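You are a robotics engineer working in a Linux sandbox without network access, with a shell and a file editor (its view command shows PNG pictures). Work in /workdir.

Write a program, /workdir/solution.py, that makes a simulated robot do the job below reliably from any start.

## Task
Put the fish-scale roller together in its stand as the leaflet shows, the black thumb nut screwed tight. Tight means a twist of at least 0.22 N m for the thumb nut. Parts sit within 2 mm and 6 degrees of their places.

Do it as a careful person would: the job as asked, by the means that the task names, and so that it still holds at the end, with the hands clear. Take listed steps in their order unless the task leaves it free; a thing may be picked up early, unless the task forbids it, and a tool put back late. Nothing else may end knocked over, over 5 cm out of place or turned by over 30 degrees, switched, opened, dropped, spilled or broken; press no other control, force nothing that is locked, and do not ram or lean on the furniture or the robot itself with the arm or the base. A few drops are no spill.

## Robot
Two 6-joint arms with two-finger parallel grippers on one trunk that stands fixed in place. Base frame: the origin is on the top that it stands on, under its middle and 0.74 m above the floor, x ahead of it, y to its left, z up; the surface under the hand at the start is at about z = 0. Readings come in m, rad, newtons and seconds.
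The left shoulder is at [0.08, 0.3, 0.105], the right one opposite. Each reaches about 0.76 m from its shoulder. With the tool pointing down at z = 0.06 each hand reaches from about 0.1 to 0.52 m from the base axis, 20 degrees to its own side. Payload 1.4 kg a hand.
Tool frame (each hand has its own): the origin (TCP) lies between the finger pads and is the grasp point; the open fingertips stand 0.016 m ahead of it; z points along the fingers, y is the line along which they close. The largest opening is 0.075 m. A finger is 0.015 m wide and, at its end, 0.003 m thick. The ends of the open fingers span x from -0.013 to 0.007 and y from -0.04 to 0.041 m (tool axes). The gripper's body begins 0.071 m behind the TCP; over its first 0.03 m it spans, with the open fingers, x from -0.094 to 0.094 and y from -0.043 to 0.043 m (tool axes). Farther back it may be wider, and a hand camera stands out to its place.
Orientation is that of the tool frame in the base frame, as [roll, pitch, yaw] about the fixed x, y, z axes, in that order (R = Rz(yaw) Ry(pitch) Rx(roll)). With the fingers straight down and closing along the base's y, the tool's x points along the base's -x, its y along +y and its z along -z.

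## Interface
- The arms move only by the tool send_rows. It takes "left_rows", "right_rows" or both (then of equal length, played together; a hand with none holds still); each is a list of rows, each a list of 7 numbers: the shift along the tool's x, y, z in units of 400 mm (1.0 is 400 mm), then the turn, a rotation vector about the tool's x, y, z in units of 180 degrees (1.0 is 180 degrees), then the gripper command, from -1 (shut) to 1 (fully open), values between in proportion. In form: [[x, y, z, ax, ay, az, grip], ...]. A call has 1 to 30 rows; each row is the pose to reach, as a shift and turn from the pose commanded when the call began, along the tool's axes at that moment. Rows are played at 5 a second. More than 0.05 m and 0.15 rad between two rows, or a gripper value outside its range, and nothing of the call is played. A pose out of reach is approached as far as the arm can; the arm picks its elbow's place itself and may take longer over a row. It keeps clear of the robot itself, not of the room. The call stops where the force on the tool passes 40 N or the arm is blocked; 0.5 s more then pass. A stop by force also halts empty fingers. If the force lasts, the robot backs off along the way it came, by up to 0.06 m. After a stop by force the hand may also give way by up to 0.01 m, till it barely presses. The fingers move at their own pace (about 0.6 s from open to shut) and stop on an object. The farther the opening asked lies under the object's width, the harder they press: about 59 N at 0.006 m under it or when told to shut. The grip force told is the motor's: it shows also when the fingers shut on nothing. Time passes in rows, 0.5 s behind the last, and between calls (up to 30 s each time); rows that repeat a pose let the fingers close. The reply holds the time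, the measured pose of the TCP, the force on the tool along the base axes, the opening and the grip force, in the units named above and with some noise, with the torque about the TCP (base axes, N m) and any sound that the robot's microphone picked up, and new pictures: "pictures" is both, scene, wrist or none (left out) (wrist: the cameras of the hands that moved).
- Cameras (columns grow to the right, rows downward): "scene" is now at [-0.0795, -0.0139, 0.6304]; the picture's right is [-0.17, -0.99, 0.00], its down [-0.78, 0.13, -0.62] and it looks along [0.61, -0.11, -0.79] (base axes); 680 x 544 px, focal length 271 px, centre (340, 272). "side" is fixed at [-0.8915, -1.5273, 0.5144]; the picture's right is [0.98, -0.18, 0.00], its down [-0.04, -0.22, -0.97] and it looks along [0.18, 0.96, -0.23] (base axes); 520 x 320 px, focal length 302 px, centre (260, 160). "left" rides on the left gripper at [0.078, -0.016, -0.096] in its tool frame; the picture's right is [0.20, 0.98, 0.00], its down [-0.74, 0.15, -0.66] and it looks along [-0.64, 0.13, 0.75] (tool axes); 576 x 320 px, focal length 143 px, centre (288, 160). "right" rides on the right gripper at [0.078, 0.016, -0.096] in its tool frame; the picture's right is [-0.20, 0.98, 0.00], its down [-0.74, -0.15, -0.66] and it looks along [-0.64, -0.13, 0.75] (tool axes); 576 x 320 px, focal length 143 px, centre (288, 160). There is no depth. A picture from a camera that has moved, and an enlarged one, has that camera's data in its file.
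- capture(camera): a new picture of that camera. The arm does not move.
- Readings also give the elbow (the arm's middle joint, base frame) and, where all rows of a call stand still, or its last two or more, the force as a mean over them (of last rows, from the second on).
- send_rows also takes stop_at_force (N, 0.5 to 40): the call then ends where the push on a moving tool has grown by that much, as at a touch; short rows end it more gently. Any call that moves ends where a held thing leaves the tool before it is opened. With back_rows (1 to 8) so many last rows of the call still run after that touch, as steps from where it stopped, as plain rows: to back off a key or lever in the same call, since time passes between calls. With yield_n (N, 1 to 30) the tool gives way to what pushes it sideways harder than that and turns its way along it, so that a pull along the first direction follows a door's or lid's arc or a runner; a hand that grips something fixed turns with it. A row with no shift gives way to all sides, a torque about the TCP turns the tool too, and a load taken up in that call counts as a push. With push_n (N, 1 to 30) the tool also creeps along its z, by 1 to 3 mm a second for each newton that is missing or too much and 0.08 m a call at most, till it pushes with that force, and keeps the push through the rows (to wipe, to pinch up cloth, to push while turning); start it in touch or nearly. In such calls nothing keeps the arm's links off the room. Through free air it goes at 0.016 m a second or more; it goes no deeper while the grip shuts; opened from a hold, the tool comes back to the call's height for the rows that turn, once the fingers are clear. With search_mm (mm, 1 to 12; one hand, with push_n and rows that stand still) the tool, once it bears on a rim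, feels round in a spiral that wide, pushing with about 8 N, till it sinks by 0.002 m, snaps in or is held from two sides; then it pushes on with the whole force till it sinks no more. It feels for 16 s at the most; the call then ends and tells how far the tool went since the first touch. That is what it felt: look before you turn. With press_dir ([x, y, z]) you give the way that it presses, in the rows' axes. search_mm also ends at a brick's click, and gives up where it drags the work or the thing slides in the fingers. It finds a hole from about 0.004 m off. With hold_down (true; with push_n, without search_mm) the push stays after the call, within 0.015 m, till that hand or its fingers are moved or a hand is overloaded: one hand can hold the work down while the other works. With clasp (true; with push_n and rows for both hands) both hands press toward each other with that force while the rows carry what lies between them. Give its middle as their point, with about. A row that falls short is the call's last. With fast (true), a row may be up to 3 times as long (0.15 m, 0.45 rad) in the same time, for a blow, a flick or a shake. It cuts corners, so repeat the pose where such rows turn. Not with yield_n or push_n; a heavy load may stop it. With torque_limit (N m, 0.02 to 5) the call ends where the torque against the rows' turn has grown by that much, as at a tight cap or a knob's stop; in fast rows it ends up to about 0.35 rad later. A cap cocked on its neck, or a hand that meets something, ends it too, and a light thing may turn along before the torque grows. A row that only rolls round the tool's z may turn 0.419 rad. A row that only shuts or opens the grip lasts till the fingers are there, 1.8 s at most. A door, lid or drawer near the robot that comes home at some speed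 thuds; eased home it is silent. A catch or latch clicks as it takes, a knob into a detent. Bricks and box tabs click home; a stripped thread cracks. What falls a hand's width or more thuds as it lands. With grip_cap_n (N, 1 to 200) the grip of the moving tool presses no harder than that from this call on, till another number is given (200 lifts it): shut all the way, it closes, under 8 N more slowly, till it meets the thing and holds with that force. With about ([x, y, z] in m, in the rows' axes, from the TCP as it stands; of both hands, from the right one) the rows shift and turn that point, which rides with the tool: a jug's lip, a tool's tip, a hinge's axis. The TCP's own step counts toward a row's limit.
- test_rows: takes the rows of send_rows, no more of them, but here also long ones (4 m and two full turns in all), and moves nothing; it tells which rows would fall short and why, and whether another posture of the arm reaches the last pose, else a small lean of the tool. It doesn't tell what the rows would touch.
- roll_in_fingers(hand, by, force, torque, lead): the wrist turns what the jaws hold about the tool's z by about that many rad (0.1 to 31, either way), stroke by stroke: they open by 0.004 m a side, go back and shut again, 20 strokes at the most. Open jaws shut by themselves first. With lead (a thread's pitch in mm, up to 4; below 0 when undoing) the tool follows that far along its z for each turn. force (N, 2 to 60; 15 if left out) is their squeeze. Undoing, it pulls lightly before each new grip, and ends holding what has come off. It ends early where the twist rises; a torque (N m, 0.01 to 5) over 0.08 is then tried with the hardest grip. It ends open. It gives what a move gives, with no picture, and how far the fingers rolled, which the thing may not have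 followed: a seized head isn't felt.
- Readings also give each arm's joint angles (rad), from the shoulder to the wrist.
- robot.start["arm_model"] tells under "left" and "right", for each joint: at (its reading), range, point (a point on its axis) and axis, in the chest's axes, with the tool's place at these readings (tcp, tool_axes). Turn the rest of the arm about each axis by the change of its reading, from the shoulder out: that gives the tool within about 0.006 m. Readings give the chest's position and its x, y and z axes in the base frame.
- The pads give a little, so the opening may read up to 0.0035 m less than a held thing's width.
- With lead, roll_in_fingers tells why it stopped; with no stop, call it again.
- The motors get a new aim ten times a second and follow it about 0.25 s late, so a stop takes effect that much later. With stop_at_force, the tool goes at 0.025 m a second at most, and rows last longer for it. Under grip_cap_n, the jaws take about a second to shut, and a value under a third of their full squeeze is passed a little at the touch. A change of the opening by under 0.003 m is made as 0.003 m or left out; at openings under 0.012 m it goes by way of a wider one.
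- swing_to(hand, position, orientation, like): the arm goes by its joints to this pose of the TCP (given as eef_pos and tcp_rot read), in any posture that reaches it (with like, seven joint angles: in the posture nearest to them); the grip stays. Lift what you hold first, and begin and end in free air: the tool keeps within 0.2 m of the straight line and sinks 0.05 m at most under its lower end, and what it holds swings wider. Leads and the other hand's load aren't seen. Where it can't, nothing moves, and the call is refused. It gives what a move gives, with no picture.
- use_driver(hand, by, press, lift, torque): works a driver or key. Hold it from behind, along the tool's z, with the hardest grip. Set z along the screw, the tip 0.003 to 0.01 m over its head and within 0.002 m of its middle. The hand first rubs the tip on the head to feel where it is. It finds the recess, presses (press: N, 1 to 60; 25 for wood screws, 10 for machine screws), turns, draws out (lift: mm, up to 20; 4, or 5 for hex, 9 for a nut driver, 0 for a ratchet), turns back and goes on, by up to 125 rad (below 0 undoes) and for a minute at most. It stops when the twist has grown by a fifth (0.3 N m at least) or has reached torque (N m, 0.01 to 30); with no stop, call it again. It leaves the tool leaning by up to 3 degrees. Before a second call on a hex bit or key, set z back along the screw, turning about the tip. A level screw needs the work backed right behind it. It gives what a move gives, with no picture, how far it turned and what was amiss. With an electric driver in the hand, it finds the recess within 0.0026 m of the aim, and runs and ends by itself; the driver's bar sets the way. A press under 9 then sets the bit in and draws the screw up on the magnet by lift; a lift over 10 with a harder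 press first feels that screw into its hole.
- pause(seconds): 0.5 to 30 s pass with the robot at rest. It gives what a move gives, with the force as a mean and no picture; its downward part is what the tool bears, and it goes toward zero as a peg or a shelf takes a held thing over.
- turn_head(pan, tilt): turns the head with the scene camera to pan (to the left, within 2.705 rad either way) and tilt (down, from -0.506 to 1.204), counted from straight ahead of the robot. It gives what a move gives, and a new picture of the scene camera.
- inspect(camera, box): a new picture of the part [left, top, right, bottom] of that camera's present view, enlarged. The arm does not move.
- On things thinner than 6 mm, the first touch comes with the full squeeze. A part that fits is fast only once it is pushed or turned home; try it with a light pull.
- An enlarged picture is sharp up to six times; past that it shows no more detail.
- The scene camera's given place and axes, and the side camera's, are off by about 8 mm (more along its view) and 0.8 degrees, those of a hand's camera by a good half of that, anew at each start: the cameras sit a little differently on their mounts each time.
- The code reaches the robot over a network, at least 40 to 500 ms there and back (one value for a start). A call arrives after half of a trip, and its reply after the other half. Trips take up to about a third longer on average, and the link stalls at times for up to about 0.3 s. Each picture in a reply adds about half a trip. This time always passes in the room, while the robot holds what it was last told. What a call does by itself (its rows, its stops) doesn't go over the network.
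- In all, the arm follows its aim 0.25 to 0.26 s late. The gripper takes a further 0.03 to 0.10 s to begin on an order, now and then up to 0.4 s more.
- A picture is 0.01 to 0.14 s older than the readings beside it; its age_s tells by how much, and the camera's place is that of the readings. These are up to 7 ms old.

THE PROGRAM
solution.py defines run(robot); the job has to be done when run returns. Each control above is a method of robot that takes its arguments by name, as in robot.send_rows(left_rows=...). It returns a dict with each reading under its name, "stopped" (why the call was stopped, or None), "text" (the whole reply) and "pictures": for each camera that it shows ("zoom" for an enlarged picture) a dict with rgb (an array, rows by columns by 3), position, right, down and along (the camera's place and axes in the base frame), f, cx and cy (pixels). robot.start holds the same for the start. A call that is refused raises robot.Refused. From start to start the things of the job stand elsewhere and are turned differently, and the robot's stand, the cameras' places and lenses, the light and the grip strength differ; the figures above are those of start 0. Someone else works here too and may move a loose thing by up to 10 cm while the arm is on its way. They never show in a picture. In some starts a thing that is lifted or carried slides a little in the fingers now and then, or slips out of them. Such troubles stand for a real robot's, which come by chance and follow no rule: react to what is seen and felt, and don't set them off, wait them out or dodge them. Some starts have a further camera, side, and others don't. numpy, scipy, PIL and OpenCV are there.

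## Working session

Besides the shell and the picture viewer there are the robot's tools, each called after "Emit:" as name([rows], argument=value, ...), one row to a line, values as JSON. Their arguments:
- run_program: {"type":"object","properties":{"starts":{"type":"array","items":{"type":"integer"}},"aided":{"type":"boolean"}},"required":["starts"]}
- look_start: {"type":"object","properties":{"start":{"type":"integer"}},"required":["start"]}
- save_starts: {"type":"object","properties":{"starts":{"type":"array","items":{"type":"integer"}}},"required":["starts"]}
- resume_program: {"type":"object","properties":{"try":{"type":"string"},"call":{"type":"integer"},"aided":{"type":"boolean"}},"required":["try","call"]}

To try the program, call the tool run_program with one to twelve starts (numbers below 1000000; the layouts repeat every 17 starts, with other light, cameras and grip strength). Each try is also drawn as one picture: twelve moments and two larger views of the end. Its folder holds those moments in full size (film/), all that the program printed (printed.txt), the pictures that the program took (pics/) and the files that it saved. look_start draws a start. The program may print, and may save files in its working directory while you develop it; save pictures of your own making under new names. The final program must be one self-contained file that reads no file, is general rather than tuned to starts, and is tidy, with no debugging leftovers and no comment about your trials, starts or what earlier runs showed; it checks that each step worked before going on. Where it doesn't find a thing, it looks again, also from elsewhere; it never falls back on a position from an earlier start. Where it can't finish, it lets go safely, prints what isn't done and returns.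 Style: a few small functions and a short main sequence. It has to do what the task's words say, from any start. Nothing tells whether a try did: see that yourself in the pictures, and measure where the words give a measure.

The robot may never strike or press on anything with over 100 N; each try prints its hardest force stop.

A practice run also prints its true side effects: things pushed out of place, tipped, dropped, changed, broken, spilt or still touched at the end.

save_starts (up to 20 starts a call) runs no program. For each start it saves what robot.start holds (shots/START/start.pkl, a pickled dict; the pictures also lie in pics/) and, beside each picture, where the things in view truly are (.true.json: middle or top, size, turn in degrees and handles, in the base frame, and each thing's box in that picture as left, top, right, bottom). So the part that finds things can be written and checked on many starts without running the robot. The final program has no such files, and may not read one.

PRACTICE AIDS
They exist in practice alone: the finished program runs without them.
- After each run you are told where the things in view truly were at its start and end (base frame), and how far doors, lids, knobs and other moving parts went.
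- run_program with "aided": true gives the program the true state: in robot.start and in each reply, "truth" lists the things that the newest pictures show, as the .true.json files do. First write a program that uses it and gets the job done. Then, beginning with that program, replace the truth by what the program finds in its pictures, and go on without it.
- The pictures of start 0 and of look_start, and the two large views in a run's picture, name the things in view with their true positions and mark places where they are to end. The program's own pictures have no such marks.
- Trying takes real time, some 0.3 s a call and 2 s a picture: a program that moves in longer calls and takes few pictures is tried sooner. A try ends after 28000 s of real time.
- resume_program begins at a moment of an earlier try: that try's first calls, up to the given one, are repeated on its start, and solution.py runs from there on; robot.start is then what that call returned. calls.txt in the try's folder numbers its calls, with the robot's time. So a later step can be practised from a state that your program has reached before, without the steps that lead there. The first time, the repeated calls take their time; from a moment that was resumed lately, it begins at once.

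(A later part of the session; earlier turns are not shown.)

```bash
cd /workdir; sed -n 1,520p solution.py
```

```text
"""Puts the fish-scale roller together in its stand and screws the thumb nut tight.

Things are found by fitting their outlines to pictures. Both arms and the head camera are first
calibrated against the stand; each part is then picked, measured in the hand, lined up and set down.
Poses are 4 x 4 matrices in metres; the sizes of things are written in millimetres.
"""
import re
from contextlib import suppress

import cv2
import numpy as np
from scipy.optimize import least_squares
from scipy.sparse.csgraph import dijkstra
from scipy.spatial import ConvexHull
from scipy.spatial.transform import Rotation

MM = 1e-3
DEG = np.pi / 180
X, Y, Z = np.eye(3)


class Trouble(Exception):
    """A step did not work out."""


class Blocked(Trouble):
    """The robot would not go the way asked."""


# ---------------------------------------------------------------- poses

def unit(v):
    return v / np.linalg.norm(v, axis=-1, keepdims=True)


def pose(turn=(0, 0, 0), at=(0, 0, 0)):
    """The pose, or array of poses, with this rotation vector and position."""
    turn, at = np.broadcast_arrays(np.asarray(turn, float), np.asarray(at, float))
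    T = np.zeros(turn.shape[:-1] + (4, 4))
    T[..., :3, :3] = Rotation.from_rotvec(turn.reshape(-1, 3).copy()).as_matrix().reshape(turn.shape + (3,))
    T[..., :3, 3], T[..., 3, 3] = at, 1
    return T


def spin(axis, angle):
    return pose(np.multiply.outer(angle, axis))


def shift(at):
    return pose(at=at)


def frame(axes, at):
    return pose(Rotation.from_matrix(np.transpose(axes)).as_rotvec(), at)


inv = np.linalg.inv


def apply(T, points):
    return points @ np.swapaxes(T[..., :3, :3], -1, -2) + (T[..., None, :3, 3] if T.ndim > 2 else T[:3, 3])


def moved(T, step):
    return T @ pose(step[..., :3], step[..., 3:])


def offset(A, B):
    """The turn and shift that lead from A to B, in A's axes."""
    D = inv(A) @ B
    return np.concatenate([Rotation.from_matrix(D[..., :3, :3]).as_rotvec(), D[..., :3, 3]], axis=-1)


def apart(A, B):
    return np.linalg.norm((A - B)[..., :3, 3], axis=-1)


def tilt(T):
    return np.arccos(np.clip(T[..., 2, 2], -1, 1))


def level(T):
    """The pose set flat on the bench."""
    return pose(Z * np.arctan2(T[1, 0], T[0, 0]), T[:3, 3] * (1, 1, 0))


# ---------------------------------------------------------------- shapes

def circle(r, z, n=48, at=(0, 0)):
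    a = np.arange(n) * 2 * np.pi / n
    return np.c_[at[0] + r * np.cos(a), at[1] + r * np.sin(a), np.full(n, z)] * MM


def rectangle(a, b, z, r=0, at=(0, 0)):
    arc = np.linspace(0, np.pi / 2, 4 if r else 1)
    corners = [np.multiply(sign, (a - r, b - r)) + r * np.c_[np.cos(arc + i * np.pi / 2), np.sin(arc + i * np.pi / 2)]
               for i, sign in enumerate([(1, 1), (-1, 1), (-1, -1), (1, -1)])]
    return np.c_[np.concatenate(corners) + at, np.full(4 * len(arc), z)] * MM


def loop(points):
    return np.stack([points, np.roll(points, -1, axis=0)], axis=1)


class Solid:
    """The convex hull of some points."""
    dents = 0.25 * MM  # how far the surface may lie inside the hull

    def __init__(self, *points):
        self.points = np.concatenate(points)
        self.planes = np.unique(ConvexHull(self.points).equations.round(7), axis=0)

    def distance(self, points):
        return (self.planes[:, :3] @ points.reshape(-1, 3).T + self.planes[:, 3:]).max(0).reshape(points.shape[:-1])

    def hides(self, eye, points, slack=0.0):
        start = self.planes[:, :3] @ eye + self.planes[:, 3] + slack
        rate = (points - eye) @ self.planes[:, :3].T
        crossing = -start / np.where(abs(rate) < 1e-12, 1e-12, rate)
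        return np.where(rate < 0, crossing, 0).max(1) < np.where(rate >= 0, crossing, 1).min(1).clip(max=1)

    def outline(self, pixels):
        return self.points[cv2.convexHull(np.float32(pixels), returnPoints=False)[:, 0]]


class Fluted(Solid):
    """A solid made of loops of 64 points, whose outline follows them into the flutes."""
    dents = 0.8 * MM

    def outline(self, pixels):
        corners, trace = cv2.convexHull(np.float32(pixels), returnPoints=False)[:, 0], []
        for a, b in zip(corners, np.roll(corners, -1)):
            steps = (b - a + 32) % 64 - 32
            steps = steps if a // 64 == b // 64 and abs(steps) < 8 else 1
            trace += [a - a % 64 + (a + k) % 64 for k in range(0, steps, np.sign(steps))]
        return self.points[trace]


def rod(r, z0, z1, chamfer=0, n=48, at=(0, 0)):
    return Solid(*[circle(r - c, z, n, at) for c, z in ((chamfer, z0), (0, z0 + chamfer), (0, z1 - chamfer), (chamfer, z1))])


def block(a, b, z0, z1, r=0, at=(0, 0)):
    return Solid(rectangle(a, b, z0, r, at), rectangle(a, b, z1, r, at))


class Shape:
    """What a thing shows in a picture: the outlines of its solids, and its creases."""

    def __init__(self, solids, creases=()):
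        self.solids, self.creases = list(solids), list(creases)

    def edges(self, view, T, screens=(), gap=5, above=-1):
        """Visible edge points: in the thing's frame, in the picture, and their normals there."""
        M = inv(view.T) @ T
        lines = np.concatenate([loop(solid.outline(view.pixels(apply(M, solid.points)))) for solid in self.solids] + self.creases)
        along = np.diff(view.pixels(apply(M, lines)), axis=1)[:, 0]
        length = np.linalg.norm(along, axis=1).clip(1e-6, 1500)
        ends = np.cumsum(length)
        marks = np.arange(gap / 2, ends[-1], max(gap, ends[-1] / 900))
        i = np.searchsorted(ends, marks)
        points = lines[i, 1] + (lines[i, 0] - lines[i, 1]) * ((ends[i] - marks) / length[i])[:, None]
        seen = view.shows(apply(T, points)) & (points[:, 2] > above)
        for solid in self.solids:
            seen[seen] = ~solid.hides(inv(M)[:3, 3], points[seen], solid.dents)
        for solid, P in screens:
            seen[seen] = ~solid.hides(apply(inv(P), view.T[:3, 3]), apply(inv(P) @ T, points[seen]), -1.5 * MM)
        return points[seen], view.pixels(apply(M, points[seen])), unit(along[i[seen], ::-1] * (1, -1) + 1e-9)


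# ---------------------------------------------------------------- the things of the job

class Thing:
    """A thing of the job. Its frame lies in the middle of its underside; T is None while it is not found."""

    def __init__(self, name, shape, bulk, turns):
        self.name, self.shape, self.bulk, self.turns, self.T = name, shape, bulk, turns, None
        self.points = np.concatenate([solid.points for solid in bulk])


class Part(Thing):
    """A part of the roller. It may be held at any of its bands (width, height), and ends with its underside at seat."""

    def __init__(self, name, shape, bulk, turns, colour, bands, seat):
        super().__init__(name, shape, bulk, turns)
        self.colour, self.bands, self.seat = colour, np.multiply(bands, MM), seat * MM
        self.width, self.height = 2 * self.points[:, 0].max(), self.points[:, 2].max()
        self.middle = bulk[0].points.mean(0)
        self.missed = []  # places where a hand went for it in vain


def ring(name, colour, width, height, seat):
    r = width / 2
    shape = Shape([rod(r, 0, height, 0.6)], [loop(circle(radius, z)) for z in (height, 0) for radius in (r - 0.6, 6.1)])
    bands = [(width, z) for z in np.linspace(height / 2, height - 2.5, 3)]
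    return Part(name, shape, [rod(r + 0.4, 0, height, n=12)], 0, colour, bands, seat)


def make_handle():
    grip = Solid(rectangle(8.5, 8.5, -2, 1), rectangle(12, 12, 1.6, 4), rectangle(12, 12, 75.6, 4))
    collar = Solid(circle(13.7, 75.6), circle(16, 79.2), circle(16, 83.5), circle(15.5, 84))
    shape = Shape([grip, collar, rod(4.9, 84, 152, 0.8), rod(3.6, 152, 164, 0.7)], [loop(circle(15.5, 84)), loop(rectangle(12, 12, 1.6, 4))])
    bulk = [block(12, 12, 0, 78, 4), rod(16.4, 78, 84, n=12), rod(5.3, 84, 164, n=8)]
    return Part("handle", shape, bulk, 4, (-0.1, -0.8, 0.1), [(32, 81), (10, 102), (10, 124), (29, 50), (29, 28)], 12)


def make_nut():
    flutes = 1 + np.outer(0.033 * (np.cos(np.arange(64) * np.pi / 4) - 1), (1, 1, 0))
    knob = Fluted(circle(17.35, 3.8, 64) * flutes, circle(17.35, 17.15, 64) * flutes, circle(14, 20, 64))
    shape = Shape([knob], [loop(circle(14, 20)), loop(circle(4.5, 0))])
    return Part("thumb nut", shape, [rod(17, 0, 20, n=12)], 8, "black", [(34, 11), (34, 14), (34, 17)], 172)


def make_parts():
    """The parts in the leaflet's order."""
    return [make_handle(),
            ring("lower stitch disc", "white", 47.9, 8, 96),
            ring("narrow spacer", (-0.7, 0, 0.4), 34, 10, 104),
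            ring("scale drum", (0.7, 0.1, -0.9), 45, 26, 114),
            ring("wide spacer", (-0.45, 0.25, -0.5), 34, 16, 140),
            ring("upper stitch disc", "white", 47.9, 8, 156),
            make_nut()]


def make_stand():
    creases = [loop(rectangle(50, 50, 45)), loop(rectangle(12.45, 12.45, 45))]
    return Thing("stand", Shape([], creases), [block(65, 65, 0, 8), block(50, 50, 8, 45)], 4)


def make_pan():
    creases = [loop(rectangle(114, 159, 14, 14)), loop(rectangle(95, 135, 8, at=(-6, -9))),
               loop(rectangle(25, 25, 32, at=(-15, 95))), loop(rectangle(13, 13, 32, at=(-15, 95)))]
    corners = np.array([(115, 151), (106, 160), (-106, 160), (-115, 151), (-115, -151), (-106, -160), (106, -160), (115, -151)])
    rim = [Solid(*[np.c_[ends * k, [z, z]] * MM for k in (0.965, 1) for z in (0, 15)]) for ends in loop(corners)]
    pegs = [Solid(circle(11, 8, 8, at), circle(11, 18, 8, at), circle(4.5, 25, 8, at))
            for at in ((-60, 20), (45, 20), (-60, -45), (-60, -110), (45, -110))]
    return Thing("pan", Shape([], creases), [block(108, 153, 0, 8, 14), block(25, 25, 8, 32, at=(-15, 95)), *rim, *pegs], 1)


def make_leaflet():
    def panel(half, low, high):
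        return loop(np.array([(x, 0.4545 * up - 96.5, 0.892 * up) for x, up in ((-half, low), (half, low), (half, high), (-half, high))]) * MM)
    bulk = Solid(rectangle(210, 97, 0), rectangle(210, 2, 266, at=(0, 39)))
    return Thing("leaflet", Shape([], [panel(210, 0, 297), panel(200, 10, 267), panel(200, 97, 182)]), [bulk], 1)


# ---------------------------------------------------------------- pictures

FINEST = 0.3 * MM  # pictures are shrunk till a pixel spans at least this


def camera_pose(picture):
    return frame([picture["right"], picture["down"], picture["along"]], picture["position"])


class View:
    """A picture together with the pose of its camera."""

    def __init__(self, picture, T, eye=None, depth=1.0):
        scale = min(1, round(32 * depth / FINEST / picture["f"]) / 32)
        self.T, self.eye, self.f, self.grains = T, eye, picture["f"] * scale, {}
        self.centre = np.array([picture["cx"], picture["cy"]]) * scale - 0.5
        self.rgb = cv2.resize(np.asarray(picture["rgb"], np.float32) / 255, None, fx=scale, fy=scale, interpolation=cv2.INTER_AREA)
        self.size = np.array(self.rgb.shape[1::-1])
        self.lab = cv2.GaussianBlur(cv2.cvtColor(self.rgb, cv2.COLOR_RGB2Lab), (0, 0), 0.7) * np.float32([1, 1.5, 1.5])

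    def pixels(self, local):
        return local[..., :2] / np.maximum(local[..., 2:], 1e-3) * self.f + self.centre

    def project(self, points):
        return self.pixels(apply(inv(self.T), points))

    def shows(self, points):
        uv = self.project(points)
        return ((uv > 3) & (uv < self.size - 4)).all(-1)

    def ground(self, uv, z):
        """The points at height z that these pixels show."""
        d = (np.asarray(uv, float) - self.centre) / self.f
        ray = np.concatenate([d, np.ones_like(d[..., :1])], axis=-1) @ self.T[:3, :3].T
        return self.T[:3, 3] + ray * (z - self.T[2, 3]) / ray[..., 2:]

    def grain(self, scale):
        if scale not in self.grains:
            self.grains[scale] = grain(self.lab, scale)
        return self.grains[scale]


def grain(image, scale):
    """Which way the edges of an image run, at a scale in pixels: the cosine and sine of twice their normal's angle."""
    soft = cv2.GaussianBlur(image, (0, 0), 0.6 * scale) * scale
    twice = np.sum((cv2.Sobel(soft, -1, 1, 0) + 1j * cv2.Sobel(soft, -1, 0, 1)) ** 2, axis=2)
    twice /= abs(twice) + 200
    return cv2.GaussianBlur(np.float32(np.dstack([twice.real, twice.imag])), (0, 0), 0.7 * scale)


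def sample(image, uv):
    grid = np.float32(uv).reshape(-1, uv.shape[-2], 2)
    values = cv2.remap(image, grid[..., 0], grid[..., 1], cv2.INTER_LINEAR, borderMode=cv2.BORDER_REPLICATE)
    return values.reshape(*uv.shape[:-1], -1)


def nearest_edges(view, uv, normals, reach):
    """How far along each normal the picture has its nearest clear edge, and how clear that is."""
    steps = np.arange(-reach - 1, reach + 1.01, 0.5)
    across = uv[:, None] + steps[:, None] * normals[:, None]
    profile = sum(sample(view.lab, across + k * normals[:, None, ::-1] * (1, -1)) for k in (-1.2, 0, 1.2)) / 3
    slope = np.linalg.norm(profile[:, 2:] - profile[:, :-2], axis=2)
    before, here, after, steps = slope[:, :-2], slope[:, 1:-1], slope[:, 2:], steps[2:-2]
    peak = (here >= before) & (here >= after)
    best = np.arange(len(uv)), (peak * np.sqrt(here) * np.exp(-0.7 * (steps / reach) ** 2)).argmax(1)
    a, b, c = before[best], here[best], after[best]
    fraction = np.clip((c - a) / np.maximum(2 * b - a - c, 1e-6), -1, 1)
    return steps[best[1]] + 0.25 * fraction, np.clip((b - 0.6) / 3, 0, 1) * peak.any(1)


def edge_rates(view, T, points, normals):
    """How the edge points move along their normals as the thing turns and shifts."""
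    M = inv(view.T) @ T
    local = apply(M, points)
    rate = (np.c_[normals, -(normals * local[:, :2]).sum(1) / local[:, 2]] * view.f / local[:, 2:]) @ M[:3, :3]
    return np.c_[np.cross(points, rate), rate]


def fit(shape, views, T, reaches=(10, 6, 3, 2), spread=(0.2, 0.2, 0.2, 0.02, 0.02, 0.02), screens=(), above=-1):
    """Moves a shape onto the edges in the views. Gives its pose, the share of edges that match, and the certainty."""
    guess, prior = T, np.diag(1 / np.square(spread))
    for reach in reaches:
        found = [(view, *shape.edges(view, T, screens, above=above)) for view in views]
        found = [(edge_rates(view, T, points, normals), *nearest_edges(view, uv, normals, reach))
                 for view, points, uv, normals in found if len(points) > 8]
        if not found:
            return T, 0.0, prior
        rates, miss, clear = map(np.concatenate, zip(*found))
        step, pull = np.zeros(6), prior @ offset(guess, T)
        for scale in np.geomspace(reach / 1.5, max(0.5, reach / 5), 6):
            weight = clear / (1 + ((miss - rates @ step) / scale) ** 2) ** 2 / (2 * scale) ** 2
            certainty = rates.T @ (rates * weight[:, None]) + prior
            step = np.linalg.solve(certainty, rates.T @ (weight * miss) - pull)
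        T = moved(T, step)
    return T, np.mean((abs(miss - rates @ step) < 1) & (clear > 0.2)), certainty


def slide(shape, view, T, span, screens=()):
    """Shifts a shape across the view, by up to span, to where its edges match best. Gives its pose and a score."""
    points, uv, normals = shape.edges(view, T, screens, gap=7)
    if len(points) <= 8:
        return T, 0.0
    metres = apply(inv(view.T) @ T, points)[:, 2].mean() / view.f
    stride = int(span / metres / 14) + 1
    steps = np.arange(-span / metres, span / metres + 0.1, stride)
    shifts = np.stack(np.meshgrid(steps, steps), axis=-1).reshape(-1, 2)
    twice = (normals @ (1, 1j)) ** 2
    score = (sample(view.grain(stride), uv + shifts[:, None]) * np.c_[twice.real, twice.imag]).sum(2).clip(0).mean(1)
    return shift(view.T[:3, :2] @ shifts[score.argmax()] * metres) @ T, score.max()


# ---------------------------------------------------------------- the robot

JOINTS = [0, 1, 3, 4, 5, 6]
POINTING_DOWN = spin(Y, np.pi)
WIDEST = 75 * MM

# Balls (x, z, radius) that cover a finger, and (x, y, z, radius) that cover the gripper and its camera.
FINGER_BALLS = np.array([(6, 14.5, 1.5), (5.5, 9, 2), (5, 3, 2.5), (4.5, -4, 3), (3.5, -11, 4), (2, -20, 5.5),
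                         (0, -31, 8), (-3, -45, 11), (-3, 14.5, 1.5), (-8, 9, 2), (-12, 3, 2), (-17, -4, 2),
                         (-23, -11, 2), (-32, -18, 2), (-44, -26, 3), (-58, -34, 3), (-73, -40, 3), (-90, -47, 4),
                         (-4, 0, 2.5), (-12, -18, 4), (-25, -34, 6), (-48, -46, 7)]) * MM
GRIPPER_BALLS = np.array([(x, y, -75, 18) for x in (-77, -55, -33, -11) for y in (-45, -22, 0, 22, 45)]
                         + [(-45, 0, z, 34) for z in (-105, -135, -165)]
                         + [(86, 14, -106, 22), (86, -14, -106, 22), (50, 0, -116, 16), (15, 0, -116, 14)]) * MM
# Balls round the left hand that the robot keeps off its arms; the right hand's are mirrored.
GUARD_BALLS = np.array([(79, -18, -136, 69), (0, 30, -65, 75), (0, -30, -65, 75)]) * MM


def finger_solids(gap):
    lower = [(7.5, 0, 16), (-4.6, 0, 16), (8, 2.5, 16), (-4.6, 2.5, 16)]
    middle = [(7.5, 0, -11), (8, 7.5, -11), (-25, 0, -11), (-25, 3, -11)]
    upper = [(7.5, 0, -57), (8, 27, -57), (-95, 0, -45), (-95, 3, -57)]
    return [Solid((np.array(middle + end) * MM + Y * gap / 2) * (1, side, 1)) for side in (1, -1) for end in (lower, upper)]


def hand_balls(gap):
    x, z, r = FINGER_BALLS.T
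    return np.concatenate([np.c_[x, side * (gap / 2 + r), z, r] for side in (1, -1)] + [GRIPPER_BALLS])


class Eye:
    """A camera of the robot. Its subclasses tell where it is."""

    def __init__(self, robot, name):
        picture = robot.start["pictures"][name]
        self.robot, self.name = robot, name
        self.f, self.size = picture["f"], np.array(np.shape(picture["rgb"])[1::-1])

    def ask(self, control, **arguments):
        try:
            return getattr(self.robot, control)(**arguments)
        except self.robot.Refused as refusal:
            raise Blocked(f"the robot refuses: {refusal}") from refusal

    def look(self, points=None, margin=0.0):
        """The whole picture, or an enlarged one that holds these points with a margin round them."""
        if points is None:
            return View(self.ask("capture", camera=self.name)["pictures"][self.name], self.camera(), self)
        local = apply(inv(self.camera()), np.atleast_2d(points))
        depth = np.maximum(local[:, 2:], 0.03)
        low, high = (np.clip((local[:, :2] + m) / depth * self.f + self.size / 2, 0, self.size) for m in (-margin, margin))
        half = self.size / 2 * np.clip(((high.max(0) - low.min(0)) / self.size).max(), 1 / 6, 1)
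        middle = np.clip((low.min(0) + high.max(0)) / 2, half, self.size - half)
        box = np.r_[middle - half, middle + half].round().astype(int).tolist()
        return View(self.ask("inspect", camera=self.name, box=box)["pictures"]["zoom"], self.camera(), self, depth.mean())


class Head(Eye):
    ERRORS = np.r_[[0.012] * 3, 0.007, 0.007, 0.014]

    def __init__(self, robot):
        super().__init__(robot, "scene")
        self.mount, self.error, self.q = camera_pose(robot.start["pictures"]["scene"]), np.zeros(6), None

    def camera(self, q=None):
        return moved(self.mount, self.error)


class Arm(Eye):
    """An arm, steered by its joint readings. Its errors are those of the joints, of its foot and of the camera mount."""
    ERRORS = np.r_[0.012, 0.012, 0.015, 0.05, 0.05, 0.05, 0.02, 0.02, 0.001, [0.015] * 3, [0.007] * 3, 0.003, 0.003, 0.007]
    SQUARE = np.radians([0, 30, 75, 75, 90, 0])  # the readings with the tool straight ahead and pointing down

    def __init__(self, robot, name):
        super().__init__(robot, name)
        model, chest = robot.start["arm_model"][name], np.array(robot.start["chest position"])
        self.zero, self.limits, points, axes = (np.array(model[key])[JOINTS] for key in ("at", "range", "point", "axis"))
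        self.points, self.axes, self.side = points + chest, unit(axes), np.sign(points[0, 1])
        self.tcp = frame(model["tool_axes"], model["tcp"] + chest)
        self.error, self.opening, self.aim, self.refused = np.zeros(18), WIDEST, self.zero, []
        self.sag = np.array([0, -1, -3, 1, 0, 0]) / 1000  # how far the aim must lie beyond the readings that are wanted
        self.load, self.hold = None, None  # the part in the fingers, and its pose in the tool's frame
        self.read(robot.start)
        self.mount = inv(self.chain(self.q)[0]) @ camera_pose(robot.start["pictures"][name])

    def read(self, reply):
        self.q, self.gap = np.array(reply[self.name + "_joint angles"])[JOINTS], reply[self.name + "_finger_gap"]
        self.force, self.torque = (np.array(reply[self.name + key]) for key in ("_contact_force", "_ft_torque"))
        return reply

    def chain(self, q):
        """The tool's pose, and the joints' places and axes, at these joint angles."""
        T, joints, axes = np.broadcast_to(np.eye(4), q.shape[:-1] + (4, 4)), [], []
        for i, (point, axis) in enumerate(zip(self.points, self.axes)):
            joints.append(T[..., :3, :3] @ point + T[..., :3, 3])
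            axes.append(T[..., :3, :3] @ axis)
            link = spin(axis, q[..., i] - self.zero[i])
            link[..., :3, 3] = point - link[..., :3, :3] @ point
            T = T @ link
        return T @ self.tcp, np.stack(joints, axis=-2), np.stack(axes, axis=-2)

    def angles(self, q):
        """The true angles for these readings: each joint has its own error, and a bounded share in a shift of the tool."""
        T, joints, axes = self.chain(q)
        rates = np.concatenate([np.cross(axes, T[..., None, :3, 3] - joints), axes], axis=-1)
        share = self.error[9:12] @ inv(rates + 1e-6 * np.eye(6))[..., :3, :]
        return q + self.error[:6] + share / (abs(share).max(-1, keepdims=True) / 0.12).clip(1)

    def foot(self):
        return pose(self.error[6:9], self.points[0]) @ shift(-self.points[0])

    def tool(self, q=None):
        return self.foot() @ self.chain(self.angles(self.q if q is None else q))[0]

    def camera(self, q=None):
        return moved(self.tool(q) @ self.mount, self.error[12:])

    def solids(self):
        """The arm's links and hand, without the fingers."""
        joints, cube = self.chain(self.angles(self.q))[1], block(35, 35, -35, 35).points
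        links = [(Solid(cube + a, cube + b), np.eye(4)) for a, b in zip(joints[:5], joints[1:])]
        hand = [block(55, 60, -190, -57, at=(-42, 0)), block(50, 12, -130, -100, at=(50, 0)), block(20, 32, -128, -88, at=(88, 0))]
        return links + [(solid, self.tool()) for solid in hand]

    def solve(self, T, exact=False):
        """The joint readings for these tool poses, and how far they stay inside the arm's limits (rad)."""
        T = T @ inv(self.tool(self.solve(T)[0])) @ T if exact else T
        home, joints, _ = self.chain(self.SQUARE)
        wrist, targets = np.r_[joints[5, :2], joints[4, 2]], (inv(self.foot()) @ T).reshape(-1, 4, 4) @ inv(home)
        out = targets[:, :3, :3] @ wrist + targets[:, :3, 3] - joints[0]
        heading, radius = np.arctan2(out[:, 1], out[:, 0]), np.hypot(out[:, 0], out[:, 1])
        pitch, sway, roll = Rotation.from_matrix((spin(Z, -heading) @ targets)[:, :3, :3]).as_euler("YXZ").T
        rise, upper, fore, hand = np.diff([*joints[:4], wrist], axis=0) @ (1j, 0, 1)
        span = out[:, 2] + 1j * radius - rise - hand * np.exp(1j * pitch)
        stretch = (abs(span) ** 2 - abs(upper) ** 2 - abs(fore) ** 2) / (2 * abs(upper * fore))
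        elbow = np.arccos(stretch.clip(-1, 1)) - np.angle(fore / upper)
        shoulder = np.angle(span / (upper + fore * np.exp(1j * elbow)))
        angles = self.SQUARE + np.c_[-self.side * heading, shoulder, elbow, pitch - shoulder - elbow, self.side * sway, self.side * roll]
        q = angles - self.error[:6]
        for _ in range(3):
            q += angles - self.angles(q)
        room = np.c_[q - self.limits[:, 0], self.limits[:, 1] - q, 1.25 - abs(sway), 2 * (0.985 - stretch), 5 * (radius - 0.05)].min(1)
        return q.reshape(*T.shape[:-2], 6), room.reshape(T.shape[:-2])

    def rows(self, path):
        steps = offset(self.chain(self.aim)[0], self.chain(np.array(path))[0])
        return np.c_[steps[:, 3:] / 0.4, steps[:, :3] / np.pi, [2 * self.opening / WIDEST - 1] * len(path)].tolist()

    def spaced(self, corners, pace):
        """A path through these joint readings, in steps short enough for one row each."""
        path = [self.aim]
        for q in corners:
            trace = self.chain(np.linspace(path[-1], q, 9))[0]
            step = np.linalg.norm(offset(trace[:-1], trace[1:]).reshape(8, 2, 3), axis=2) / (0.13, 0.04)
            path += list(np.linspace(path[-1], q, int(8 * step.max() / pace) + 2)[1:])
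        return np.array(path[1:])

    def play(self, path, length=30, **options):
        """Sends a path to the robot, piece by piece, each once the robot has found it clear of its own body."""
        for piece in np.array_split(path, -(-len(path) // length)):
            rows = {self.name + "_rows": self.rows(piece)}
            short = re.search(r"fall short: row (\d+)", self.ask("test_rows", **rows)["text"])
            if short:
```

```bash
cd /workdir; sed -n 520,1000p solution.py
```

```text
            if short:
                self.refused.append(piece[int(short[1]) - 1])
                raise Blocked("the arm cannot go that way")
            stopped = self.read(self.ask("send_rows", **rows, **options))["stopped"]
            self.aim = self.q if stopped else piece[-1]
            if stopped:
                raise Trouble(stopped)

    def wait(self, seconds):
        self.read(self.ask("pause", seconds=seconds))

    def move(self, corners, pace=1.0):
        """Goes through these joint readings, and lets the soft joints come to rest."""
        self.play(self.spaced(corners, pace), 20)
        self.wait(1.5)

    def tremble(self, strengths):
        """Offsets for a path that keep the joints from sticking; strength 1 is just what their friction holds back."""
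        reach = np.linalg.norm(self.chain(self.aim)[1][4, :2] - self.points[0, :2])
        friction = np.array([9, 9 + 18 * reach, -17, 14, 11, 10]) / 1000
        return strengths * np.outer((-1) ** np.arange(len(strengths)), friction)

    def trace(self, tools, strengths):
        """Takes the tool through these poses, and rests at the last one for as long as the tremble goes on."""
        path, room = self.solve(tools[np.minimum(np.arange(len(strengths)), len(tools) - 1)], exact=True)
        if room[-1] < 0:
            raise Blocked("that is out of reach")
        self.play(path + self.sag + self.tremble(strengths))

    def ease(self, T, step=5 * MM, free=False):
        """Takes the tool straight to T, where a fading tremble lets it settle. In free air, the sag is noted."""
        here = self.tool(self.aim - self.sag)
        way = offset(here, T)
        count = int(max(np.linalg.norm(way[3:]), 0.1 * np.linalg.norm(way[:3])) / step) + 1
        self.trace(moved(here, np.linspace(0, way, count + 1)[1:]), np.r_[[1.3] * count, np.linspace(1.8, 0.6, 14), 0][:, None])
        miss = (self.aim - self.sag - self.q) * free
        if abs(miss).max() > 0.06:
            raise Trouble("the hand has met something")
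        self.sag += miss.clip(-0.015, 0.015) - 0.7 * miss.clip(-0.005, 0.005)

    def grip(self, opening, force=40):
        self.opening = min(opening, WIDEST)
        self.play([self.aim] * 6, grip_cap_n=force)

    def feel(self):
        """The twist on the resting tool about the upright."""
        self.wait(0.5)
        return self.torque[2]

    def holding(self):
        return self.load is not None and self.gap > 4 * MM

    def held(self):
        """The pose of the part in the fingers."""
        return self.tool() @ self.hold

    def recentre(self):
        """Makes the robot's own aim equal to the one kept here."""
        T = self.chain(self.aim)[0]
        angles = Rotation.from_matrix(T[:3, :3]).as_euler("xyz")
        self.read(self.ask("swing_to", hand=self.name, position=T[:3, 3].tolist(), orientation=angles.tolist()))

    def reaching(self, heading, out, z, lean, sway=0.0, roll=0.0):
        """The tool's pose, given from the arm's own foot."""
        return (shift(self.points[0] * (1, 1, 0)) @ spin(Z, heading) @ shift(np.multiply.outer(out, X) + np.multiply.outer(z, Z))
                @ spin(Y, -lean) @ spin(X, sway) @ POINTING_DOWN @ spin(Z, roll))

    def parked(self):
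        return self.solve(self.reaching(self.side, 0.21, 0.22, 0.4))[0]

    def at_rest(self):
        return abs(self.aim - self.parked()).max() < 0.2

    def draw_back(self):
        """Leaves the place where the hand starts: up, back, and out of the head's view."""
        self.recentre()
        self.move([*self.solve(self.reaching(0, np.array([0.3, 0.21]), 0.22, 0.4))[0], self.parked()])


# ---------------------------------------------------------------- finding things

CELL = 3 * MM
TOP = np.stack(np.meshgrid(np.arange(-0.06, 0.9, CELL), np.arange(-0.48, 0.66, CELL)), axis=-1)  # the bench, as a map


def from_above(view, image, z):
    return sample(image, view.project(np.dstack([TOP, np.full(TOP.shape[:2], z)])))


def line_match(top, lines):
    """How well a map's grain runs along these lines, when they are laid at each of its cells."""
    pad = int(abs(lines[..., :2]).max() / CELL) + 2
    stencil = np.zeros((2 * pad + 1, 2 * pad + 1, 2), np.float32)
    for a, b in lines[..., :2] / CELL + pad:
        twice = 2 * np.arctan2(*(b - a)[::-1])
        cv2.line(stencil, a.round().astype(int), b.round().astype(int), (-np.cos(twice), -np.sin(twice)))
    return cv2.matchTemplate(np.pad(top, ((pad, pad), (pad, pad), (0, 0))), stencil, cv2.TM_CCORR)


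def find_upright(thing, view):
    """Tries every place and turn on the bench for a large thing. Gives its pose and how well it matches."""
    lines = np.concatenate(thing.shape.creases)
    lines = lines[lines[:, 0, 2] == lines[:, 1, 2]]
    maps, tries = {z: grain(from_above(view, view.lab, z), 1) for z in set(lines[:, 0, 2])}, []
    for yaw in np.arange(0, 2 * np.pi / thing.turns, 2.8 * CELL / np.linalg.norm(lines[..., :2], axis=2).max()):
        score = sum(line_match(top, apply(spin(Z, yaw), lines[lines[:, 0, 2] == z])) for z, top in maps.items())
        if thing.name == "leaflet":
            score *= unit(TOP + 1e-6) @ (-np.sin(yaw), np.cos(yaw)) > 0.7  # its print faces the robot
        tries.append((score.max(), pose(Z * yaw, [*TOP.reshape(-1, 2)[score.argmax()], 0])))
    tries.sort(key=lambda t: -t[0])
    fits = [fit(thing.shape, [view], T, reaches, (0.04, 0.04, 0.08, 0.04, 0.04, 0.025))
            for _, T in tries[:6] for reaches in ((3, 2, 2), (8, 6, 4, 3, 2, 2))]
    T, match, _ = max(fits, key=lambda f: f[1])
    return level(shift(view.ground(view.project(T[:3, 3]), 0) - T[:3, 3]) @ T), match


def bench_colour(view):
    near = np.pad(TOP[70:290:3, 45:170:3].reshape(-1, 2), ((0, 0), (0, 1)))
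    near = near[view.shows(near)]
    return np.median(sample(view.rgb, view.project(near)) if len(near) else view.rgb.reshape(-1, 3), axis=0)


def likeness(view, colour, plain):
    """How much each pixel looks like this colour, given as the logarithm of its ratio to the bench's colour."""
    ratio = np.log((cv2.GaussianBlur(view.rgb, (0, 0), 0.8) + 0.02) / (plain + 0.02))
    light = ratio.mean(2)
    tint = ratio - light[..., None]
    strength = np.linalg.norm(tint, axis=2) + 1e-6
    if isinstance(colour, str):
        return np.float32(np.clip((light if colour == "white" else -0.8 * light) / 0.25 - 0.6, 0, 1) * np.clip(3 - strength / 0.12, 0, 1))
    return np.float32(np.clip((tint @ unit(colour - np.mean(colour)) / strength - 0.8) / 0.12, 0, 1) * np.clip(strength / 0.15 - 0.8, 0, 1))


def blobs(part, view, plain, screens):
    """The places on the bench that look most like a patch of the part's colour and size, then those that look as round."""
    r = part.width / 2
    patch = from_above(view, likeness(view, part.colour, plain), 0.02)[..., 0]
    roundness = line_match(grain(from_above(view, view.lab, 0.02), 1), loop(circle(0.9 * r / MM, 0, 16)))
    seen = (patch > 0) | (roundness > 0.4 * roundness.max())
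    places = np.c_[TOP[seen], np.full(seen.sum(), 0.02)]
    seen[seen] = view.shows(places) & ~np.any([solid.hides(apply(inv(T), view.T[:3, 3]), apply(inv(T), places)) for solid, T in screens], axis=0)
    patch = cv2.GaussianBlur(patch * seen, (0, 0), 0.8 * r / CELL) - 1.5 * cv2.GaussianBlur(patch * seen, (0, 0), 2 * r / CELL)
    for score in (patch, roundness * seen):
        peaks = (score == cv2.dilate(score, np.ones((9, 9)))) & (score > 0.04)
        yield from (np.r_[at, 0.02] for at in TOP[peaks][np.argsort(-score[peaks])[:6]])


def attitudes(part):
    """Ways in which a part may stand, lean or lie."""
    long = part.points[:, 2].max() > 0.1
    leans = [(0, 1)] + ([(30, 16), (60, 32), (80, 36), (98, 36)] if long else [(20, 6), (40, 10), (65, 12), (90, 16)])
    return [spin(Z, way) @ spin(Y, lean * DEG) @ spin(Z, turn)
            for lean, ways in leans + [(180, 1)] * (part.turns == 8)
            for way in np.arange(ways) * 2 * np.pi / ways
            for turn in (np.arange(3) * 2 * np.pi / 3 / part.turns if part.turns else [0])]


def stands_out(part, view, T, alike):
    """How much more the part's body shows its colour than the surroundings do."""
    rim = Shape(part.shape.solids[:1]).edges(view, T)[1]
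    if len(rim) < 8:
        return 0.0
    *inside, outside = (sample(alike, rim.mean(0) + (rim - rim.mean(0)) * k).mean() for k in (0.7, 0.92, 1.35))
    return max(inside) - outside


def doubt(part, view, T):
    """What to take off a match: few parts lie on their side, and a ring seen edge-on looks like any corner."""
    facing = T[:3, 2] @ unit((T - view.T)[:3, 3])
    return 0.04 * tilt(T) + 0.17 * (abs(facing) < 0.3 and part.turns != 4)


def examine(part, view, at, plain, others):
    """Fits the part, however it lies, to what the view shows round a place. Gives its pose and how well it matches."""
    tries, pixel, alike = [], view.project(at), likeness(view, part.colour, plain)
    for A in attitudes(part):
        height = apply(A, part.middle)[2] - apply(A, part.points)[:, 2].min() + 0.008
        tries.append(slide(part.shape, view, shift(view.ground(pixel, height)) @ A @ shift(-part.middle), 0.012 + part.middle[2] / 2))
    tries.sort(key=lambda t: -t[1])
    fits = [fit(part.shape, [view], T, (6, 4, 3, 2, 2), (0.3, 0.3, 0.3, 0.015, 0.015, 0.015)) for T, _ in tries[:14]]
    fits = [(T, match * min(1, stands_out(part, view, T, alike) / 0.5)) for T, match, _ in fits
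            if -0.02 < apply(T, part.points)[:, 2].min() < 0.06
            and all(np.median(solid.distance(apply(inv(P) @ T, part.points))) > -0.002 for solid, P in others)]
    return max([(T, match - doubt(part, view, T)) for T, match in fits], key=lambda f: f[1], default=(None, 0.0))


# ---------------------------------------------------------------- the bench

ROOM = [block(1000, 1000, -100, 0), block(1000, 50, 0, 1000, at=(0, 750))]  # the bench top and the wall on its left
BODY = [Solid(circle(40, 0, 8), circle(22, 400, 8, (-65, 0))), rod(52, 0, 12, n=8),  # the head's pole and the arms' feet
        *[solid for y in (300, -300) for solid in (rod(52, 0, 150, n=8, at=(60, y)), block(36, 100, 0, 22, at=(60, y)))]]


class Bench:
    """The robot, and what it knows of the things before it."""

    def __init__(self, robot):
        self.head, self.arms = Head(robot), [Arm(robot, "left"), Arm(robot, "right")]
        self.stand, self.pan, self.leaflet, self.parts = make_stand(), make_pan(), make_leaflet(), make_parts()
        self.built, self.offered, self.tight = [], None, False  # the parts seen in their places, and the last one brought there
        self.random = np.random.default_rng(0)

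    def to_do(self):
        return self.parts[len(self.built):]

    def in_hand(self, thing):
        return any(arm.load is thing for arm in self.arms)

    def seat(self, part):
        return self.stand.T @ shift(Z * part.seat)

    def set_roller(self, T):
        self.stand.T = T
        for part in self.built:
            part.T = self.seat(part)

    def floor(self, T, margin):
        """The height of the bench under a pose, or of the pan if that comes within the margin."""
        in_pan = self.pan.T is not None and (abs((inv(self.pan.T) @ T)[:2, 3]) < self.pan.bulk[0].points[:, :2].max(0) + margin).all()
        return 8 * MM * in_pan

    def solids(self, *but):
        things = (self.stand, self.pan, self.leaflet, *self.parts)
        return [(solid, thing.T) for thing in things if thing.T is not None and thing not in but for solid in thing.bulk]

    def screens(self, eye, *but):
        """Whatever may hide a thing from a camera."""
        found = self.solids(*but)
        for arm in self.arms:
            found += [(solid, arm.tool()) for solid in finger_solids(arm.gap + 0.005)] + (arm.solids() if arm is not eye else [])
            if arm.load and arm.load not in but:
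                found += [(solid, arm.held()) for solid in arm.load.bulk]
        return found

    def risk(self, arm, q, gap, margin=0.0, laden=False):
        """How near each of these postures comes to anything: 0 far off, 1 at a touch."""
        load = [np.c_[apply(arm.hold, arm.load.points), np.zeros(len(arm.load.points))]] if laden and arm.load else []
        balls, (reckoned, joints, _) = np.concatenate([hand_balls(gap), *load]), arm.chain(q)
        centres = np.concatenate([apply(arm.tool(q), balls[:, :3]), joints[:, 3:5]], axis=1)
        radii = np.r_[balls[:, 3], 0.045, 0.045]
        guards = apply(reckoned, GUARD_BALLS[:, :3] * (1, arm.side, 1))
        upper, out = unit(joints[:, 2:3] - joints[:, 1:2]), guards - joints[:, 1:2]
        to_upper_arm = np.linalg.norm(out - np.clip((out * upper).sum(2), 0.018, 0.26)[..., None] * upper, axis=2)
        to_other_arm = np.linalg.norm(guards[..., :2] - arm.points[0, :2] * (1, -1), axis=2) - 0.088
        guard = (np.minimum(to_upper_arm, to_other_arm) - GUARD_BALLS[:, 3]).min(1) / 0.004
        refused = [np.linalg.norm(q - posture, axis=1) / 0.04 - 2.5 for posture in arm.refused]
        own = [solid.distance(centres) for solid in BODY]
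        others = [solid.distance(centres) for solid in ROOM] + [solid.distance(apply(inv(T), centres)) for solid, T in self.solids()]
        soft = np.where(radii > 0.012, 0.007, 0.003)
        scaled = np.concatenate([(own - radii) / 0.008, (others - radii - np.reshape(margin, (-1, 1))) / soft])
        return np.exp(-np.r_[scaled.min(2), [guard, *refused]].clip(-9)).sum(0)

    def route(self, arm, goal, margin):
        """Joint readings that lead to the goal, by the shortest clear way through some random postures."""
        ends = np.array([arm.aim, goal])
        limit, places = max(0.6, 1.2 * self.risk(arm, ends, arm.gap, 0, True).max()), arm.tool(ends)[:, :3, 3]

        def clear(q):
            T = arm.tool(q)
            away = np.linalg.norm(T[:, None, :3, 3] - places, axis=2).min(1)
            same, room = arm.solve(T)
            return (self.risk(arm, q, arm.gap, np.minimum(margin, away / 4), True) < limit) & (room > 0) & (abs(same - q).max(1) < 0.02)

        nodes = np.linspace(*ends, 400) + self.random.normal(size=(400, 6)) * self.random.uniform(0.05, 0.5, (400, 1))
        above = arm.solve(shift(np.outer((0.03, 0.08, 0.15), Z))[:, None] @ arm.tool(ends))[0]
        nodes = np.concatenate([*above, self.random.permutation(nodes)])
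        nodes = np.concatenate([ends, nodes[clear(nodes)][:120]])
        cost = np.linalg.norm((nodes[:, None] - nodes) * (3, 3, 3, 2, 2, 1), axis=2) + 0.2
        for _ in range(600):
            before, way = dijkstra(cost, indices=1, return_predecessors=True)[1], [0]
            while before[way[-1]] >= 0:
                way.append(before[way[-1]])
            blocked = [(a, b) for a, b in zip(way, way[1:]) if not clear(np.linspace(nodes[a], nodes[b], int(12 * cost[a, b]))).all()]
            if len(way) == 1:
                break
            if not blocked:
                return nodes[way[1:]]
            for a, b in blocked:
                cost[a, b] = cost[b, a] = 0
        raise Blocked("there is no clear way")

    def travel(self, arm, goal, margin=0.02):
        for attempt in range(6):
            with suppress(Blocked):
                return arm.move(self.route(arm, goal, margin * 0.7 ** attempt), 0.6 if arm.load else 0.9)
        raise Blocked("there is no clear way")

    def park(self, *arms):
        for arm in arms:
            if not arm.at_rest():
                self.travel(arm, arm.parked())
                arm.recentre()

    def viewpoints(self, arm, point, count, margin):
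        """Postures, as unlike each other as can be, from which the hand's camera sees a point."""
        heading = np.arctan2(*(point - arm.points[0])[1::-1])
        low, high = (heading - 0.7, 0.15, 0.08, -0.1, -0.5, -1.0), (heading + 0.7, 0.6, 0.28, 1.2, 0.5, 1.0)
        q, room = arm.solve(arm.reaching(*self.random.uniform(low, high, (20000, 6)).T))
        camera = arm.camera(q)
        ray = point - camera[:, :3, 3]
        in_view = (unit(ray) * unit(camera[:, :3, 2] - 0.1 * camera[:, :3, 1])).sum(1) > 0.88
        good = np.flatnonzero((room > 0.15) & (q[:, 0] < 1.3) & in_view & (unit(ray)[:, 2] < -0.6))[:1000]
        good = good[self.risk(arm, q[good], WIDEST, margin) < 0.2] if len(good) else good
        q = q[good[np.argsort(np.linalg.norm(ray[good], axis=1))[:max(count, 2 * len(good) // 3)]]]
        chosen = list(q[:1])
        while len(chosen) < min(count, len(q)):
            chosen.append(q[np.linalg.norm(q[:, None] - chosen, axis=2).min(1).argmax()])
        return chosen


# ---------------------------------------------------------------- keeping track of things

LEVEL = (0.004, 0.004, 0.1, 0.02, 0.02, 0.004)  # how far a thing that stands flat may turn and shift in a fit


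def measure(bench, thing, views, guesses, span, spread=None, shape=None, but=(), least=0.42):
    """Fits a thing near the poses that are guessed for it. Gives its pose, or None if it is not seen there."""
    view, shape, screens = views[0], shape or thing.shape, bench.screens(views[0].eye, thing, *but)
    spread = spread or (0.15, 0.15, 0.15 if thing.turns else 0.001, 0.008, 0.008, 0.008)
    if isinstance(thing, Part) and thing.turns:
        guesses = [T @ spin(Z, k * 2 * np.pi / 3 / thing.turns) for T in guesses for k in (0, -1, 1)]

    def best(starts, reaches):
        return max((fit(shape, views, start, reach + (5, 3, 2, 2), spread, screens) for start in starts for reach in reaches), key=lambda f: f[1])

    slid = sorted((slide(shape, view, T, span, screens) for T in guesses), key=lambda s: -s[1])
    found = best([*guesses[:3], *[T for T, _ in slid[:10]]], [(), (18, 12, 8)])[0]
    ray = found[:3, 3] - view.T[:3, 3]
    found, match, _ = best([shift(ray * k) @ found for k in (0, -0.015, 0.015)], [()])
    shown = len(shape.edges(view, found, screens)[0]) / (len(shape.edges(view, found)[0]) + 1)
    return found if match > least and shown > 0.25 else None


def observe(bench, thing, eye, least=0.42):
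    """Measures a thing in a new close picture of the place where it should be."""
    view = eye.look(apply(thing.T, thing.points), 0.016)
    guess, spread = (thing.T, None) if isinstance(thing, Part) else (level(thing.T), LEVEL)
    return measure(bench, thing, [view], [guess], 0.012, spread, but=[bench.pan], least=least)


def grounded(bench, part, T, eye):
    """The pose, moved along the line of sight till the part is no lower than what lies under it."""
    ray, sunk = (T - eye.camera())[:3, 3], bench.floor(T, -0.015) - apply(T, part.points)[:, 2].min()
    return shift(ray / ray[2] * max(sunk, 0)) @ T


def search(bench, thing, eye):
    """Looks for a thing in all that a camera shows. Gives its pose or None."""
    view = eye.look()
    if not isinstance(thing, Part):
        T, match = find_upright(thing, view)
        if thing is bench.leaflet:
            return T if match > 0.45 else None
        return measure(bench, thing, [eye.look(apply(T, thing.points), 0.02)], [T], 0.02, LEVEL)
    plain, best = bench_colour(view), (None, 0.48)
    for at in blobs(thing, view, plain, bench.screens(eye, thing, bench.stand, bench.pan) + [(solid, np.eye(4)) for solid in BODY]):
        if best[1] < (0.82 if thing.turns == 4 else 0.68) and sum(np.linalg.norm((at - place)[:2]) < 0.025 for place in thing.missed) < 2:
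            found = examine(thing, eye.look(at, 0.045 + thing.middle[2] / 2), at, plain, bench.solids(thing))
            best = max(best, found, key=lambda f: f[1])
    return None if best[0] is None else grounded(bench, thing, best[0], eye)


def confirm(bench, thing, eye):
    """Sees whether a thing is where it should be. If it is not, its pose becomes None."""
    T = None if thing.T is None else observe(bench, thing, eye, 0.5)
    if T is not None and isinstance(thing, Part):
        across_view = np.cross(apply(T - thing.T, thing.middle), unit((T - eye.camera())[:3, 3]))
        T = thing.T if np.linalg.norm(across_view) < 4.5 * MM and tilt(inv(T) @ thing.T) < 15 * DEG else None
    thing.T = T


def locate(bench, thing):
    confirm(bench, thing, bench.head)
    if thing.T is None and not bench.in_hand(thing):
        thing.T = search(bench, thing, bench.head)


def check_seat(bench, eye):
    """Counts the part that was last brought to the roller as built, if the camera sees it in its place."""
    part = bench.offered
    if part in bench.to_do() and part.T is None and not bench.in_hand(part):
        part.T = bench.seat(part)
        confirm(bench, part, eye)
        if part.T is not None:
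            bench.built.append(part)


def hunt(bench, thing):
    """Looks for a thing that the head has not found, with the hands' cameras from several places."""
    if thing.T is not None or bench.in_hand(thing):
        return
    for arm in bench.arms:
        for heading, out in ((-1.5, 0.2), (-1.2, 0.35), (-0.6, 0.2), (-0.5, 0.4), (0.1, 0.2), (0.2, 0.35), (0.8, 0.2)):
            q = arm.solve(arm.reaching(arm.side * heading, out, 0.25, out + 0.3))[0]
            if thing.T is None and bench.risk(arm, q[None], arm.gap, 0.02) < 0.3:
                with suppress(Trouble):
                    bench.travel(arm, q)
                    thing.T = search(bench, thing, arm)
        bench.park(arm)
    if thing.T is None:
        raise Trouble(f"the {thing.name} is nowhere to be seen")


def look_round(bench, things):
    """Takes the hands out of the way, and sees where the stand and these things are now."""
    bench.park(*bench.arms)
    locate(bench, bench.stand)
    hunt(bench, bench.stand)
    bench.set_roller(bench.stand.T)
    check_seat(bench, bench.head)
    for thing in things:
        locate(bench, thing)


def sighting(bench, eye):
    """The stand's pose as a camera sees it, however far off, and the weights that its errors deserve; or None."""
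    stand = bench.stand
    view, screens = eye.look(apply(stand.T, stand.points), 0.02), bench.screens(eye, stand)
    starts = [slide(stand.shape, view, moved(stand.T, np.r_[0, 0, turn, 0, 0, rise]), 0.05, screens)[0]
              for turn in (-0.06, 0, 0.06) for rise in (-0.015, 0, 0.015)]
    T, match, certainty = max((fit(stand.shape, [view], T, (20, 14, 10, 6, 3, 2, 2), screens=screens) for T in starts), key=lambda f: f[1])
    doubt = inv(certainty) + np.diag(np.square([0.002] * 3 + [0.0006] * 3))
    return (eye, eye.q, inv(view.T) @ T, inv(np.linalg.cholesky(doubt))) if match > (0.8 if eye is bench.head else 0.93) else None


def reconcile(bench, sightings):
    """Sets the errors of the arms and cameras, and the stand's pose, to suit the sightings best. Tells whether these agree."""
    eyes, first = [bench.head, *bench.arms], level(bench.stand.T)

    def misfits(x):
        bench.stand.T = moved(first, np.r_[0, 0, x[:3] * 0.01, 0])
        for eye, error in zip(eyes, np.split(x[3:], [6, 24])):
            eye.error = error * eye.ERRORS
        return np.concatenate([x[3:]] + [weight @ offset(eye.camera(q) @ seen, bench.stand.T) for eye, q, seen, weight in sightings])

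    x = np.zeros(45)
    for loss in ("linear", "soft_l1"):
        x = least_squares(misfits, x, loss=loss, f_scale=2, x_scale=10, max_nfev=8).x
    return abs(misfits(x)).max() < 9


def calibrate(bench):
    """Finds the errors of the arms and cameras from looks at the stand."""
    stand, head, sightings = bench.stand, bench.head, []

    def sight(eye):
        new = sighting(bench, eye)
        if new and reconcile(bench, [*sightings, new]):
            sightings.append(new)
            return True
        reconcile(bench, sightings)
        check_still()
        return False

    def check_still():
        bench.park(*bench.arms)
        T = observe(bench, stand, head)
        if T is None or apart(stand.T, T) > 0.006:
            raise Trouble("the stand has moved")

    sight(head)
    for arm in bench.arms:
        seen = 0
        for q in bench.viewpoints(arm, apply(stand.T, Z * 0.045), 14, 0.04):
            if seen < 8:
                with suppress(Blocked):
                    bench.travel(arm, q, 0.05)
                    seen += sight(arm)
        check_still()
        if seen < 3:
            raise Trouble(f"the {arm.name} hand's camera does not see the stand well")
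# ---------------------------------------------------------------- choosing grips

PAD = np.array([0, 0, 0.008])  # where the fingers hold a thing, in the tool's frame
LEANS = np.r_[-150:-50:10, -50:50:5, 50:141:10] * DEG
YAWS = np.arange(36) * 10 * DEG
HOVER = 0.05
SOCKET_RIM, SHAFT_TIP = 45 * MM, 176 * MM


def grips(part):
```

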